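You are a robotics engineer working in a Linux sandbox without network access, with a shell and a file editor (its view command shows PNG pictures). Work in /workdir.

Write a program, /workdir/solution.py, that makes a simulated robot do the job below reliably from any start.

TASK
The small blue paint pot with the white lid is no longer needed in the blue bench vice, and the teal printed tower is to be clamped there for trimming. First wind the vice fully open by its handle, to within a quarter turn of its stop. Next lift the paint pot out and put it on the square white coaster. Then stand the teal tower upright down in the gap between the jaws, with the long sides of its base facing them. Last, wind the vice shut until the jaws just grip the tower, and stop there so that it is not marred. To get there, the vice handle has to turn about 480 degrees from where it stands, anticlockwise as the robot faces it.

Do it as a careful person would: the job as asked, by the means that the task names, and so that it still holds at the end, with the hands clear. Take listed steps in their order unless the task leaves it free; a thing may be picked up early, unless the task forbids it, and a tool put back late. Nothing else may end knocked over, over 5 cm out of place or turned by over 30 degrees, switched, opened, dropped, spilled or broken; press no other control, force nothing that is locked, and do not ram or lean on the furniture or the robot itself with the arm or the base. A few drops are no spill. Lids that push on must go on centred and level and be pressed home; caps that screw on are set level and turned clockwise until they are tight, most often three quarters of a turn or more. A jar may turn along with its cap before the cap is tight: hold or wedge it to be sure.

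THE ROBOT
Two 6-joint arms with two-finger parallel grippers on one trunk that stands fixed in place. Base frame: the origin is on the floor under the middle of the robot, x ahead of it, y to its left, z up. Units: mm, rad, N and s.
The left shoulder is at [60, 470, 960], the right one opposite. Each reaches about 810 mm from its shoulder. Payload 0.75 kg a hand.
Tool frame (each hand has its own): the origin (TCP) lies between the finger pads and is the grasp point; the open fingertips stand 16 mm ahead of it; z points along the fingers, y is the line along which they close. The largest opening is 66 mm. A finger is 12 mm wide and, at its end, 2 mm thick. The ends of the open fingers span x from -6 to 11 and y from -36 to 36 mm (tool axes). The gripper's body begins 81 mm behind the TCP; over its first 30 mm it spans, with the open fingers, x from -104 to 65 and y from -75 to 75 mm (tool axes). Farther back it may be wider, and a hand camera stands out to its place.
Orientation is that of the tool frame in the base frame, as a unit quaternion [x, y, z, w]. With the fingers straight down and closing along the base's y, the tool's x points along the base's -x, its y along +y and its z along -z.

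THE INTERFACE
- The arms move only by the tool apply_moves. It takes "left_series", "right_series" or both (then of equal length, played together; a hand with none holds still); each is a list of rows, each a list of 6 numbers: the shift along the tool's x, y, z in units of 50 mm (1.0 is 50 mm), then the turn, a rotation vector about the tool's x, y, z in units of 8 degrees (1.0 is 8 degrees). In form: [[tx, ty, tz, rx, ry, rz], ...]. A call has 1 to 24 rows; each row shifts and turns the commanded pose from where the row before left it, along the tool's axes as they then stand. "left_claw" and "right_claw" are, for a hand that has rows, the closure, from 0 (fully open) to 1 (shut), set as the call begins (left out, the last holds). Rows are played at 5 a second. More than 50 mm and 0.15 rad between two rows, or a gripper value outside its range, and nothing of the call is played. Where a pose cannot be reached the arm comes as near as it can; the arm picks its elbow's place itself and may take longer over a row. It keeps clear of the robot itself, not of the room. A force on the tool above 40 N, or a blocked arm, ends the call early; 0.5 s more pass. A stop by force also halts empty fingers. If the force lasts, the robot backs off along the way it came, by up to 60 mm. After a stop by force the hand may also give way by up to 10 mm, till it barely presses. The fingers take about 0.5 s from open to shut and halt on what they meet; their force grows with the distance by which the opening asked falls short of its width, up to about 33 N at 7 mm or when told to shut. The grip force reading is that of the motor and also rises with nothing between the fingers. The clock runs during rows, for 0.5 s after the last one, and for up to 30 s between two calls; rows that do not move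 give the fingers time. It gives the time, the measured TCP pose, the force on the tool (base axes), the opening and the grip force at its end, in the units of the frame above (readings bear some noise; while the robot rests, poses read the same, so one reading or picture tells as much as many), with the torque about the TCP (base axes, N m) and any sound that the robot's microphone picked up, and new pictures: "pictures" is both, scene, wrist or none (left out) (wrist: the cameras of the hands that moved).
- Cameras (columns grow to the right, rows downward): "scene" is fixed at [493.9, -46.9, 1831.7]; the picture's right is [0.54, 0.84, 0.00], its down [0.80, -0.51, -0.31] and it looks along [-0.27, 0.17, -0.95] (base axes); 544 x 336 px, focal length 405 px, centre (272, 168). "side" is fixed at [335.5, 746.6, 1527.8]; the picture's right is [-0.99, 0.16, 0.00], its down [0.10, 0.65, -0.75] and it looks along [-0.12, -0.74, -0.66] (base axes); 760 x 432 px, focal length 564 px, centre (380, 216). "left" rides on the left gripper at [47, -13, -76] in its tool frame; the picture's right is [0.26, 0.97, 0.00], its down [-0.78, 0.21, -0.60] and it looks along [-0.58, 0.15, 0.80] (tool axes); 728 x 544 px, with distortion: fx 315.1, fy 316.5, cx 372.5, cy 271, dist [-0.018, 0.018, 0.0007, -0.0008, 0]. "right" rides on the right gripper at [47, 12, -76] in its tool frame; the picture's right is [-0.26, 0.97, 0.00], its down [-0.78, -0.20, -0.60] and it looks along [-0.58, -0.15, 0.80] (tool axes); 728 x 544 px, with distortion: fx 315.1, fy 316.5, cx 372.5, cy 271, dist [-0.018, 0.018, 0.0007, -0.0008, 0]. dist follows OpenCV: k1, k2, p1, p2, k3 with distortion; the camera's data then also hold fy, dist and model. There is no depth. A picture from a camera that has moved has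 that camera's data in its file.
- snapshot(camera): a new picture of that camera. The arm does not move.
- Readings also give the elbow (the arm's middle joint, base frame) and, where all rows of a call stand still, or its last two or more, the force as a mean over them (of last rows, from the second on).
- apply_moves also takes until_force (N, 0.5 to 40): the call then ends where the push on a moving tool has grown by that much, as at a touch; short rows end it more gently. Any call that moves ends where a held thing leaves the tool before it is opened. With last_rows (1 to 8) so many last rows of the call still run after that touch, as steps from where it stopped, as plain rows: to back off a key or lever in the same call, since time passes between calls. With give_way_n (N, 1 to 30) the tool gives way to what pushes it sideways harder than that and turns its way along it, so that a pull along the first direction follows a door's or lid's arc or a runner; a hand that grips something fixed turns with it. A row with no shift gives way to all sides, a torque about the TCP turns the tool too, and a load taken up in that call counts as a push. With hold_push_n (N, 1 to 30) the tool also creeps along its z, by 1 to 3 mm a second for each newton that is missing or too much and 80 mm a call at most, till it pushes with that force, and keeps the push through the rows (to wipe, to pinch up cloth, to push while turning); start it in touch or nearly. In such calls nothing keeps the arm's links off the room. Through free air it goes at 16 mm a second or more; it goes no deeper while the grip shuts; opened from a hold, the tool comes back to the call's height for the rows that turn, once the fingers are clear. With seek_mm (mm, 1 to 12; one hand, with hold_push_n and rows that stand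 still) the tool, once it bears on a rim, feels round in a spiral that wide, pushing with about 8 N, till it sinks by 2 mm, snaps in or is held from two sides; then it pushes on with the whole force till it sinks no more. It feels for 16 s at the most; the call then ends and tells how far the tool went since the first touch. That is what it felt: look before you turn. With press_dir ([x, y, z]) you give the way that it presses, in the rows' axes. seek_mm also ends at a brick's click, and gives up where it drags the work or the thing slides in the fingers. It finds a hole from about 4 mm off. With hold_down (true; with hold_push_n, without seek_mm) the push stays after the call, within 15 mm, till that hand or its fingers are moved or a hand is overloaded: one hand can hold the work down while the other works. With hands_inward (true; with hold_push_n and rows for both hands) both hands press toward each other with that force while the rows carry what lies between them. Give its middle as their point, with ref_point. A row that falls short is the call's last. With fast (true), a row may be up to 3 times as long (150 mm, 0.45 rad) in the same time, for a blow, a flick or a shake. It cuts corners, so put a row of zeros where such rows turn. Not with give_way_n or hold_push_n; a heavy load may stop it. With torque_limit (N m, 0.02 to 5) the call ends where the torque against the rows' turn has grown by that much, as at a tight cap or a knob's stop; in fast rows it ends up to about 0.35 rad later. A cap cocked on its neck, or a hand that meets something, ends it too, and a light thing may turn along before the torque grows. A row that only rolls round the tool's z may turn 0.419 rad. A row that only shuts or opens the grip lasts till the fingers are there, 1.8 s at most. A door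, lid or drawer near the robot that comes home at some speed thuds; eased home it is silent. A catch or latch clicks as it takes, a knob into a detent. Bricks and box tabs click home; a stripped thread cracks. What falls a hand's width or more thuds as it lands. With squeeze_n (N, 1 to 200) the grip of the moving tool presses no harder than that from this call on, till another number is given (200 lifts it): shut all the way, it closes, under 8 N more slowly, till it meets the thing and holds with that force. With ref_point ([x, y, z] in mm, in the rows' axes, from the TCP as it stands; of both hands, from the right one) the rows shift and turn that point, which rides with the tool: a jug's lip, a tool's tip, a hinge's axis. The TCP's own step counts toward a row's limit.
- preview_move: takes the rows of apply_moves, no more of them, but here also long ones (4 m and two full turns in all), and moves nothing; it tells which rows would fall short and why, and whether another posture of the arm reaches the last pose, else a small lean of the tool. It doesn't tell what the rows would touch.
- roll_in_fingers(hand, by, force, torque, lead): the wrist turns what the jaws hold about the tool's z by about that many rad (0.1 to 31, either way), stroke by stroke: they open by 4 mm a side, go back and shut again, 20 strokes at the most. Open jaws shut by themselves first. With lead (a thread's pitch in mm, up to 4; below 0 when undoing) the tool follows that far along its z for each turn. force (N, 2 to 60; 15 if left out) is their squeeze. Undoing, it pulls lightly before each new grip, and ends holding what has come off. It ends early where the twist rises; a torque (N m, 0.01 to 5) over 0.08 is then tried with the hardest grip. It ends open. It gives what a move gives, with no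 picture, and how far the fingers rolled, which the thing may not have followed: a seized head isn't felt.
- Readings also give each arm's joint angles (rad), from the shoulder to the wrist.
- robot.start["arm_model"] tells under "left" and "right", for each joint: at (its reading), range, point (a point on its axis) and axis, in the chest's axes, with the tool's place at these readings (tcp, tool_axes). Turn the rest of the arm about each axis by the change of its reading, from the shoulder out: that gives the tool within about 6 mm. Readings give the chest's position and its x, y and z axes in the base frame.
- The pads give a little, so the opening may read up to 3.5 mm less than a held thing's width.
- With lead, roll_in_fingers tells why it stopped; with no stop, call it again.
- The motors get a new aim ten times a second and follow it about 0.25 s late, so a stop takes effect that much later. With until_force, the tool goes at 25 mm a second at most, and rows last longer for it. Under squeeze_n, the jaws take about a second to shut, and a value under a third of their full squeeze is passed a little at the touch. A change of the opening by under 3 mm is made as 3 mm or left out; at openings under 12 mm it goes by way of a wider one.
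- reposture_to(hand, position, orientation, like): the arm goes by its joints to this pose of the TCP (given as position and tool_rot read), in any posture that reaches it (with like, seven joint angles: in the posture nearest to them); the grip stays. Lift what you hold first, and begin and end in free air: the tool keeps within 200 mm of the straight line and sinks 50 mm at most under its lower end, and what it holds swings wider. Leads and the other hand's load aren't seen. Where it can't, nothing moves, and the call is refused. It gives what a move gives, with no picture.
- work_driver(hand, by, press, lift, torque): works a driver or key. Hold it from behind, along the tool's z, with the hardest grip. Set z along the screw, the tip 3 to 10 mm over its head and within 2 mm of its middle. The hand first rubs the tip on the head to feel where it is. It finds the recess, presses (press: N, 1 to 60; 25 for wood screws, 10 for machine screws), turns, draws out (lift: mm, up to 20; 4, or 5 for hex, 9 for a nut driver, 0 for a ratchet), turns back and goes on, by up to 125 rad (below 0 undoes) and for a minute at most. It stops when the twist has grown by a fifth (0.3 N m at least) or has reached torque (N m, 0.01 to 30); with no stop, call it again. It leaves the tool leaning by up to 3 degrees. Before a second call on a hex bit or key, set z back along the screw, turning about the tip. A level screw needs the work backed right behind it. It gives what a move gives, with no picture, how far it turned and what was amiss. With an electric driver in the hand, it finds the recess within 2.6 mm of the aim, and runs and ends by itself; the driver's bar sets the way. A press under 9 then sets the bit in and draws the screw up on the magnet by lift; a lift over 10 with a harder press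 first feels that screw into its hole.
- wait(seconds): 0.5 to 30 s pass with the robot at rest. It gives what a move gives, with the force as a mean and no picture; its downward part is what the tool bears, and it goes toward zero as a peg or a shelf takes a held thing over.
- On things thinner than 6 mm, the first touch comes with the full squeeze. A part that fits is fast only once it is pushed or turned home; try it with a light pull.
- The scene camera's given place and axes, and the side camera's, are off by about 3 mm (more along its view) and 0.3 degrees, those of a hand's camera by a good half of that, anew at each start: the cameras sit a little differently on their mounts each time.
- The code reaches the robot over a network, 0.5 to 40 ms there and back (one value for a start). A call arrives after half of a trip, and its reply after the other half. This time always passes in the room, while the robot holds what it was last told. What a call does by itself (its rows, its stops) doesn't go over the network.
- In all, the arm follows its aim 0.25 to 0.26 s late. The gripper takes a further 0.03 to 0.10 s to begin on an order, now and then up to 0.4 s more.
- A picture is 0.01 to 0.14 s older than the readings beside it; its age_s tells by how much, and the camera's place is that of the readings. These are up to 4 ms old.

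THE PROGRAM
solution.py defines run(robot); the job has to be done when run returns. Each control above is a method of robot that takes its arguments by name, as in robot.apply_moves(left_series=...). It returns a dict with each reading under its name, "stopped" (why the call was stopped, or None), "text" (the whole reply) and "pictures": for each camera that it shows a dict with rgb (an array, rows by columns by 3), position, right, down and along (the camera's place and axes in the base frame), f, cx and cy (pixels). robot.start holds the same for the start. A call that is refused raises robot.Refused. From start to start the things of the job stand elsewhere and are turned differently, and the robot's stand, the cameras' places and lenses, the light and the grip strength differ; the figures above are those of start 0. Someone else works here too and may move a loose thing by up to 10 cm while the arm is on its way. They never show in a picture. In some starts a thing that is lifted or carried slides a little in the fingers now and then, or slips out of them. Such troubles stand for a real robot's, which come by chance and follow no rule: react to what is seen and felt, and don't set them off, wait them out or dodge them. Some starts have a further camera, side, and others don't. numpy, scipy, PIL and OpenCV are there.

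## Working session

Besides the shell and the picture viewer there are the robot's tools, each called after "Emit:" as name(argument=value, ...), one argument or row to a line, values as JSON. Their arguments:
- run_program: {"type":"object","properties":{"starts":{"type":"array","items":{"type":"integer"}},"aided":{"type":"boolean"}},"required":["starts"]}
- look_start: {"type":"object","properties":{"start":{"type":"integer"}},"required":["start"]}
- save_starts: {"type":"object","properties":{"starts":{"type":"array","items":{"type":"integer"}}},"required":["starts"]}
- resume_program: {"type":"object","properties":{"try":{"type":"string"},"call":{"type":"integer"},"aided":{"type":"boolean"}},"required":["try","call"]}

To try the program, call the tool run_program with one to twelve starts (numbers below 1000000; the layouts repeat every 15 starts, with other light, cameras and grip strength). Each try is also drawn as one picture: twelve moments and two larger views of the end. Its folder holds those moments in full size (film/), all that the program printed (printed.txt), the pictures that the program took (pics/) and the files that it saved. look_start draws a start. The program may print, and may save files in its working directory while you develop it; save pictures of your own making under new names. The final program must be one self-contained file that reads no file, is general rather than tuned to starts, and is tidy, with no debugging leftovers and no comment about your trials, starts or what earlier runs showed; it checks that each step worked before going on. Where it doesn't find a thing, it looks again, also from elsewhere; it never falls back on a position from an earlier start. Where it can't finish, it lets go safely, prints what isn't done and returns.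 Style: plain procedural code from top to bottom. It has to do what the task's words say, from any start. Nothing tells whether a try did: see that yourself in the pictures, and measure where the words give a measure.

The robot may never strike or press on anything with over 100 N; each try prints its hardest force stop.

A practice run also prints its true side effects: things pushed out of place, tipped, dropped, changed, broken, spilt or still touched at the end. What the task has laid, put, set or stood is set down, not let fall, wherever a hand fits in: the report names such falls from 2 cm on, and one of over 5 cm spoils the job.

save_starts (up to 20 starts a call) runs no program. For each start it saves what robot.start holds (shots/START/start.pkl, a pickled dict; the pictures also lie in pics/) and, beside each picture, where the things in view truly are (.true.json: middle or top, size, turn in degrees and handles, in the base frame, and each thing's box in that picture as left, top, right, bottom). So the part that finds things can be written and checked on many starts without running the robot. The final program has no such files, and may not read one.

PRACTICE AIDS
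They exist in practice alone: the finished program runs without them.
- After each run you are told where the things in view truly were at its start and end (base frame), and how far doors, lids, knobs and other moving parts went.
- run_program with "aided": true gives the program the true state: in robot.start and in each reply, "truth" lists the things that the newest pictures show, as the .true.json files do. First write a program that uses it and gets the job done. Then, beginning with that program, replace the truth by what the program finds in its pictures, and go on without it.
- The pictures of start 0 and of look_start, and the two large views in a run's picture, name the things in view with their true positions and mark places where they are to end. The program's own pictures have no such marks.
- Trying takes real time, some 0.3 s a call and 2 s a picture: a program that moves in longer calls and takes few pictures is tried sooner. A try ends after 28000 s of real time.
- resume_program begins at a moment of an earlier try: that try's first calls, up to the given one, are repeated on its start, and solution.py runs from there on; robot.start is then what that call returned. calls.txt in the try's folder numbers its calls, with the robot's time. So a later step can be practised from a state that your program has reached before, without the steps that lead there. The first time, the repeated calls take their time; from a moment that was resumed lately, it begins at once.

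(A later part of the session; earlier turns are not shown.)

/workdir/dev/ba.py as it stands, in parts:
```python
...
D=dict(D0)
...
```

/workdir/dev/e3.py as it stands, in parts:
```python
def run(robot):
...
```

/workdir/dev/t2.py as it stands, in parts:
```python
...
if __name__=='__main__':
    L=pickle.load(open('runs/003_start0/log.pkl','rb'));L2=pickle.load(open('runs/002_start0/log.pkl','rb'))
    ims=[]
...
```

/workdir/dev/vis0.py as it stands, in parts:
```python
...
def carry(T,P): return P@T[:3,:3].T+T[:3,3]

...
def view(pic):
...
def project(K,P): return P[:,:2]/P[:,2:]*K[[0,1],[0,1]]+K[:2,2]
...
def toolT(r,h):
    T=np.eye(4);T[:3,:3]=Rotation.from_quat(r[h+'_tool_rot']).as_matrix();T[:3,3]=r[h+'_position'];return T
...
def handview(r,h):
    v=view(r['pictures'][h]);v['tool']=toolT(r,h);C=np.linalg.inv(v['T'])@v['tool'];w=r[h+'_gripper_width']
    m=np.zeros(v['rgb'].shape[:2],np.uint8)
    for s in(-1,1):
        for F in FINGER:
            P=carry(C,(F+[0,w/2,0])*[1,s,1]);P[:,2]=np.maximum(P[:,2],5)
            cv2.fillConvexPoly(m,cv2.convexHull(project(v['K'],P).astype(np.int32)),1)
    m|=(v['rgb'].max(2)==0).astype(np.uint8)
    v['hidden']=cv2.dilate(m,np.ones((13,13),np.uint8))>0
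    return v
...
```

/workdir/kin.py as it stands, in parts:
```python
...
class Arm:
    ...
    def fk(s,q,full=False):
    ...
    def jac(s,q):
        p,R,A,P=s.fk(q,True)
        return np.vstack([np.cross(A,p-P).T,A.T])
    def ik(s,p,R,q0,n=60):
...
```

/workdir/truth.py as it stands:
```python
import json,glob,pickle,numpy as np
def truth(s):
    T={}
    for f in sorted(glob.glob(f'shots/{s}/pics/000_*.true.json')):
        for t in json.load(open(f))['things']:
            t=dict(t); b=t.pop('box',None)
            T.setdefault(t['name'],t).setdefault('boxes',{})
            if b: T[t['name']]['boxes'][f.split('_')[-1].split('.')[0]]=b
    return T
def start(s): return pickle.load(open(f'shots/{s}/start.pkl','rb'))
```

```bash
cd /workdir
cat > dev/fric.py <<'E'
import sys;sys.path+=['/workdir','/workdir/dev']
from kin import *
import pickle,re
np.set_printoptions(precision=2,suppress=True,linewidth=200)
def vec(s): return np.array(s.split(),float)
for run,s,hh in(('006_start0',0,'right'),('006_start5',5,'left'),('004_start0',0,'left')):
    L=[(t,r) for t,r in pickle.load(open(f'runs/{run}/log.pkl','rb'))[1:] if 'clock' in r]
    lines=[l for l in open(f'runs/{run}/printed.txt') if ' err ' in l]
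    A={h:Arm(start(s),h) for h in('left','right')};last={h:A[h].at for h in A};print(run)
    for (t,r),l in zip(L,lines):
        h='left' if ' left t=' in l else 'right';a=A[h]
        m=re.findall(r'\[([^\]]*)\]',l);q=np.array(r[h+'_joint angles'])[a.idx]
        p=np.array(r[h+'_position']);R=Rot.from_quat(r[h+'_tool_rot']).as_matrix()
        pf,Rf=a.fk(q)
        qc,e=a.ik(pf-vec(m[1]),Rot.from_rotvec(-np.radians(vec(m[2]))).as_matrix()@Rf,q)
        J=a.jac(q);tau=J.T@np.r_[np.array(r[h+'_force'])/1000,r[h+'_ft_torque']]
        if h==hh and (run[2]=='4' or t[1:].isdigit() and int(t[1:])<9):print('%4s'%t,'moved',np.degrees(qc-last[h]).round(0),'cmd-meas',np.degrees(qc-q).round(1),'tau',tau.round(1),'fk',(pf-p).round(1))
        last[h]=qc
E
python3 dev/fric.py
```

```text
006_start0
  v0 moved [ 36.  45. -28. -22. -39.   8.] cmd-meas [ 0.4  1.  -1.  -0.2  0.3  0.2] tau [-1.6  1.1  5.5  0.4  4.3  0.1] fk [0.6 0.  0. ]
  v1 moved [  9.  21. -22. -27.  13.  33.] cmd-meas [ 0.1  0.9 -0.6 -0.1  0.   0.4] tau [-4.5  0.7  4.8  0.6  5.5 -0. ] fk [ 0.3  0.1 -0.5]
  v2 moved [ -32.  -12.   -1.   58.    7. -109.] cmd-meas [ 0.   1.7 -1.8 -0.4  0.7  0. ] tau [ 1.1  3.3  6.9 -0.1  5.3  0.1] fk [ 0.5 -0.1 -0. ]
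  v3 moved [ 25.   8.  -1. -40.  -4.  97.] cmd-meas [-0.1  1.1 -1.2  0.2  0.6 -0.2] tau [-1.9  0.7  3.   0.2  3.  -0. ] fk [-0.5  0.1 -0.4]
  v4 moved [ -4.  -3. -10.  22.  18. -20.] cmd-meas [-0.1 -0.9 -1.1  0.3  0.6  0. ] tau [0.6 3.8 2.7 0.4 0.7 0.1] fk [-0.2 -0.  -0.4]
  v5 moved [-0. -2.  3. -8. -9. -2.] cmd-meas [-0.3 -1.1 -0.8 -0.2  0.2 -0.2] tau [ 2.4 -2.1 -6.4  0.3 -6.4 -0. ] fk [ 0.1  0.  -0.2]
  v6 moved [-12. -21.  51.  16. -49. -44.] cmd-meas [-0.3 -1.5  0.4  0.3 -0.2 -0.6] tau [ 0.3 -0.1 -5.5 -0.  -3.4 -0. ] fk [0.4 0.8 0.2]
  v7 moved [  7.  20. -40. -10.  42.  37.] cmd-meas [-0.1  0.7 -0.1  0.  -0.3  0.4] tau [-1.5  2.8  6.5 -0.1  5.1 -0. ] fk [-0.3  0.4  0.1]
  v8 moved [ 14.  -6.  19. -36.  -9.  44.] cmd-meas [-0.  -0.8  0.7 -0.1 -0.2  0.3] tau [ 1.5 -0.1 -2.7 -0.4 -2.8  0. ] fk [ 0.3  0.  -0.5]
006_start5
  v0 moved [  -8.   10.   -4.   10.  -15. -110.] cmd-meas [-0.1  0.5 -0.5  0.2  0.1 -0.3] tau [ 0.9  2.2  6.  -0.2  4.   0. ] fk [-0.1  0.1  0. ]
  v1 moved [ 27. -16.  35. -44. -30. 115.] cmd-meas [-0.1  0.2  0.1  0.6  0.1 -0.5] tau [-0.7 -1.  -0.9 -0.3 -0.4  0. ] fk [-0.7 -0.1 -0.2]
  v2 moved [-15.  20. -42.  33.  42. -80.] cmd-meas [-0.3  0.6 -0.7  0.4  0.5 -0.2] tau [0.2 2.6 6.2 0.1 4.  0.1] fk [0.2 0.2 0.4]
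  v3 moved [-13. -51.  79.  29. -70. -23.] cmd-meas [-0.4 -0.4  0.2  0.4  0.  -0.2] tau [ 0.2 -0.5 -4.5  0.5 -1.8 -0. ] fk [ 0.1  0.3 -0.1]
  v4 moved [  24.   69. -114.  -44.   86.  122.] cmd-meas [-0.6  0.5 -0.7  1.   0.3 -0. ] tau [-0.7  1.5  2.5 -0.1  2.7 -0. ] fk [ 0.1  0.1 -0.4]
  v5 moved [  3. -22.  43.  -3. -26. -11.] cmd-meas [-0.1 -1.7  0.5  0.5 -0.4 -0.5] tau [ 1.3 -1.  -5.8 -0.3 -4.3  0. ] fk [ 0.5  0.5 -0.7]
  v6 moved [  8. -23.  40. -22. -30.   1.] cmd-meas [-0.2 -0.9  0.1  0.4 -0.3 -0.3] tau [ 1.2  0.2 -4.2 -0.7 -2.4  0.1] fk [0.2 0.  0.8]
  v7 moved [ -1.  41. -59.   3.  45.  27.] cmd-meas [-0.4 -0.   0.1  0.9 -0.2  0.2] tau [-2.6  2.1  5.5  0.7  4.7 -0. ] fk [-0.8  0.  -0.4]
  v8 moved [ -3. -13.  15.  10. -12. -13.] cmd-meas [-0.6 -1.6 -0.1  0.9  0.1 -0.7] tau [ 1.9 -0.1 -4.4 -0.3 -3.9  0. ] fk [ 0.1  0.1 -0.2]
004_start0
pre0 moved [ 37.  -2.  27. -31. -26.  43.] cmd-meas [ 0.   0.9  0.2  0.  -0.5 -0.3] tau [ 0.4 -2.1 -2.6 -0.5 -0.4 -0. ] fk [0.1 0.4 0.2]
 pre moved [  8.  16.  16. -30.  -9.  37.] cmd-meas [ 0.1  0.7  0.4 -0.1 -0.5 -0.1] tau [ 0.3 -2.2 -2.7 -1.2  0.1  0. ] fk [ 0.2  0.3 -0.1]
  in moved [-6.  4.  1. -6. -6.  3.] cmd-meas [-0.1  0.6  0.5 -0.2 -0.6  0.1] tau [ 0.9 -2.1 -2.3 -0.9  0.1  0. ] fk [ 0.3  0.5 -0.5]
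grip moved [-0.  0. -0.  0.  0. -0.] cmd-meas [-0.   0.4  0.   0.2 -0.2 -0.1] tau [ 0.4 -1.7 -1.4 -0.4 -0.   0. ] fk [ 0.4  0.6 -0.3]
a450 moved [ 0.  4. -8.  1.  1. -3.] cmd-meas [ 0.1  0.  -0.9 -0.1 -0.1 -1.2] tau [-3.   1.4  6.5  2.2  2.9  0.1] fk [ 0.1  0.3 -0.1]
a420 moved [ 0.  3. -8.  2.  2. -5.] cmd-meas [ 0.1 -0.1 -1.   0.1  0.2 -0.7] tau [-2.9  1.9  5.8  2.   2.6  0. ] fk [ 0.2  0.  -0.2]
a390 moved [ 0.  1. -7.  2.  3. -6.] cmd-meas [ 0.1 -0.2 -0.7  0.2  0.2 -0.7] tau [-3.3  2.8  5.9  2.   2.4  0.1] fk [-0.   0.5 -0.1]
a360 moved [-0. -2. -4.  2.  3. -5.] cmd-meas [ 0.1 -2.  -1.   0.4  0.3 -1.1] tau [-1.5  5.7  4.1  1.8 -0.5  0.1] fk [ 0.4  0.3 -0.2]
a330 moved [ 0. -4.  1.  1.  2. -3.] cmd-meas [-0.1 -2.2  0.2  1.   0.5 -0.6] tau [ 1.8  2.8 -3.  -0.8 -4.3  0. ] fk [0.2 0.2 0.4]
a300 moved [-0. -5.  5.  0.  1. -1.] cmd-meas [-0.1 -1.2  0.3  1.   0.3 -0.7] tau [ 3.   0.3 -5.8 -1.7 -4.8  0.1] fk [ 0.4 -0.1 -0.4]
a270 moved [-0. -6.  7. -0. -1.  1.] cmd-meas [ 0.  -1.5  0.6  0.6 -0.5 -0.1] tau [ 2.8  1.5 -4.4 -1.5 -3.7 -0. ] fk [ 0.4  0.1 -0.5]
a240 moved [ 0. -4.  8. -1. -2.  4.] cmd-meas [ 0.1 -1.6  0.8  0.  -0.7  0.3] tau [ 2.5  1.9 -4.7 -1.4 -3.8  0. ] fk [-0.3  0.5 -0.5]
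a210 moved [-0. -1.  7. -2. -3.  5.] cmd-meas [-0.1 -1.3  0.4  0.8 -0.1 -0.4] tau [ 2.7  1.7 -5.5 -1.7 -3.9  0. ] fk [ 0.3 -0.1  0. ]
a180 moved [ 0.  2.  4. -2. -3.  6.] cmd-meas [-0.1  0.7  0.5  0.6 -0.4 -0.2] tau [ 0.7 -2.4 -3.7 -1.6 -0.3  0. ] fk [ 0.3  0.  -0. ]
a150 moved [ 0.  5. -1. -2. -2.  5.] cmd-meas [ 0.1  0.3 -0.5 -0.7 -1.  -0.6] tau [-2.9  0.1  5.3  2.   3.1  0.2] fk [-0.4  0.1  0. ]
a120 moved [ 0.  6. -5. -0. -0.  1.] cmd-meas [ 0.3 -0.5 -1.6 -1.3 -0.8 -1.4] tau [-3.9  3.7 10.7  3.9  4.2  0.2] fk [-0.   0.1  0. ]
 a90 moved [ 0.  5. -7.  1.  1. -2.] cmd-meas [ 0.4 -1.1 -1.  -1.6 -0.1 -0.2] tau [-4.2  6.3  9.7  3.5  2.4 -0. ] fk [0.1 0.1 0. ]
 a60 moved [ 0.  3. -8.  2.  2. -5.] cmd-meas [ 0.1 -0.7 -0.7 -0.5  0.6 -0.3] tau [-3.5  4.2  5.9  2.2  1.5 -0. ] fk [ 0.3  0.1 -0.2]
 a30 moved [ 0.  1. -7.  2.  3. -5.] cmd-meas [-0.  -0.4 -0.4 -0.  -0.  -0.6] tau [-2.6  2.1  5.3  1.8  2.3  0.1] fk [ 0.2  0.1 -0.2]
  a0 moved [ 0. -2. -4.  1.  3. -5.] cmd-meas [ 0.  -2.1 -0.6  0.   0.  -0.9] tau [-0.9  5.2  4.5  2.   0.2  0.1] fk [ 0.2 -0.1  0.5]
a-30 moved [ 0. -4.  1.  1.  2. -3.] cmd-meas [ 0.1 -4.   0.5  0.6  1.4  0.1] tau [-0.8  0.9  1.6  0.5  0.9 -0.1] fk [ 0.4  0.2 -0.2]
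```

```bash
cd /workdir; cat > dev/t3.py <<'E'
import sys;sys.path+=['/workdir','/workdir/dev']
from truth import *
from vis0 import *
import pickle
def ortho(v,T,axes,rng,at=0,s=3.):
    a=np.arange(rng[0],rng[1],1/s);b=np.arange(rng[2],rng[3],1/s);A,B=np.meshgrid(a,b);P=np.full(A.shape+(3,),float(at));P[...,axes[0]]=A;P[...,axes[1]]=B
    uv=project(v['K'],carry(np.linalg.inv(v['T'])@T,P.reshape(-1,3))).reshape(A.shape+(2,))
    im=cv2.remap(v['rgb'],uv[...,0].astype('f4'),uv[...,1].astype('f4'),cv2.INTER_CUBIC);im=(255*(im/255.)**.45).astype('u1')[...,::-1].copy()
    for x in range(rng[0],rng[1],20):
        cv2.line(im,(int((x-rng[0])*s),0),(int((x-rng[0])*s),2000),(0,200,0),1);cv2.putText(im,str(x),(int((x-rng[0])*s),10),0,.4,(0,0,255))
    for x in range(rng[2],rng[3],20):
        cv2.line(im,(0,int((x-rng[2])*s)),(2000,int((x-rng[2])*s)),(0,200,0),1);cv2.putText(im,str(x),(0,int((x-rng[2])*s)),0,.4,(0,0,255))
    return im
d=start(1);ims=[ortho(view(d['pictures']['side']),toolT(d,'right'),(0,2),(-120,100,-180,40))]
d=start(4);ims.append(ortho(view(d['pictures']['side']),toolT(d,'left'),(0,2),(-120,100,-180,40)))
L=pickle.load(open('runs/003_start0/log.pkl','rb'));i=[k for k,(t,r) in enumerate(L) if 'side' in (r.get('pictures') or {})][1]
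ims.append(ortho(view(L[i][1]['pictures']['side']),toolT(L[i-1][1],'right'),(1,2),(-120,100,-180,40)))
L=dict(pickle.load(open('runs/002_start0/log.pkl','rb')));row=[]
for t in('r1','r2','r3'):
    im=L[t]['pictures']['right']['rgb'];hsv=cv2.cvtColor(im,cv2.COLOR_RGB2HSV);m=(abs(hsv[...,0].astype(int)-88)<10)&(hsv[...,1]>120);c=np.median(np.argwhere(m),0)[::-1]
    row.append(cv2.resize(cv2.getRectSubPix(im,(165,165),tuple(c)),(660,660),interpolation=cv2.INTER_CUBIC)[::-1,::-1,::-1])
cv2.imwrite('v/m.png',np.vstack([np.hstack(ims),np.hstack(row)]))
E
python3 dev/t3.py
```

```text
(no output)
```

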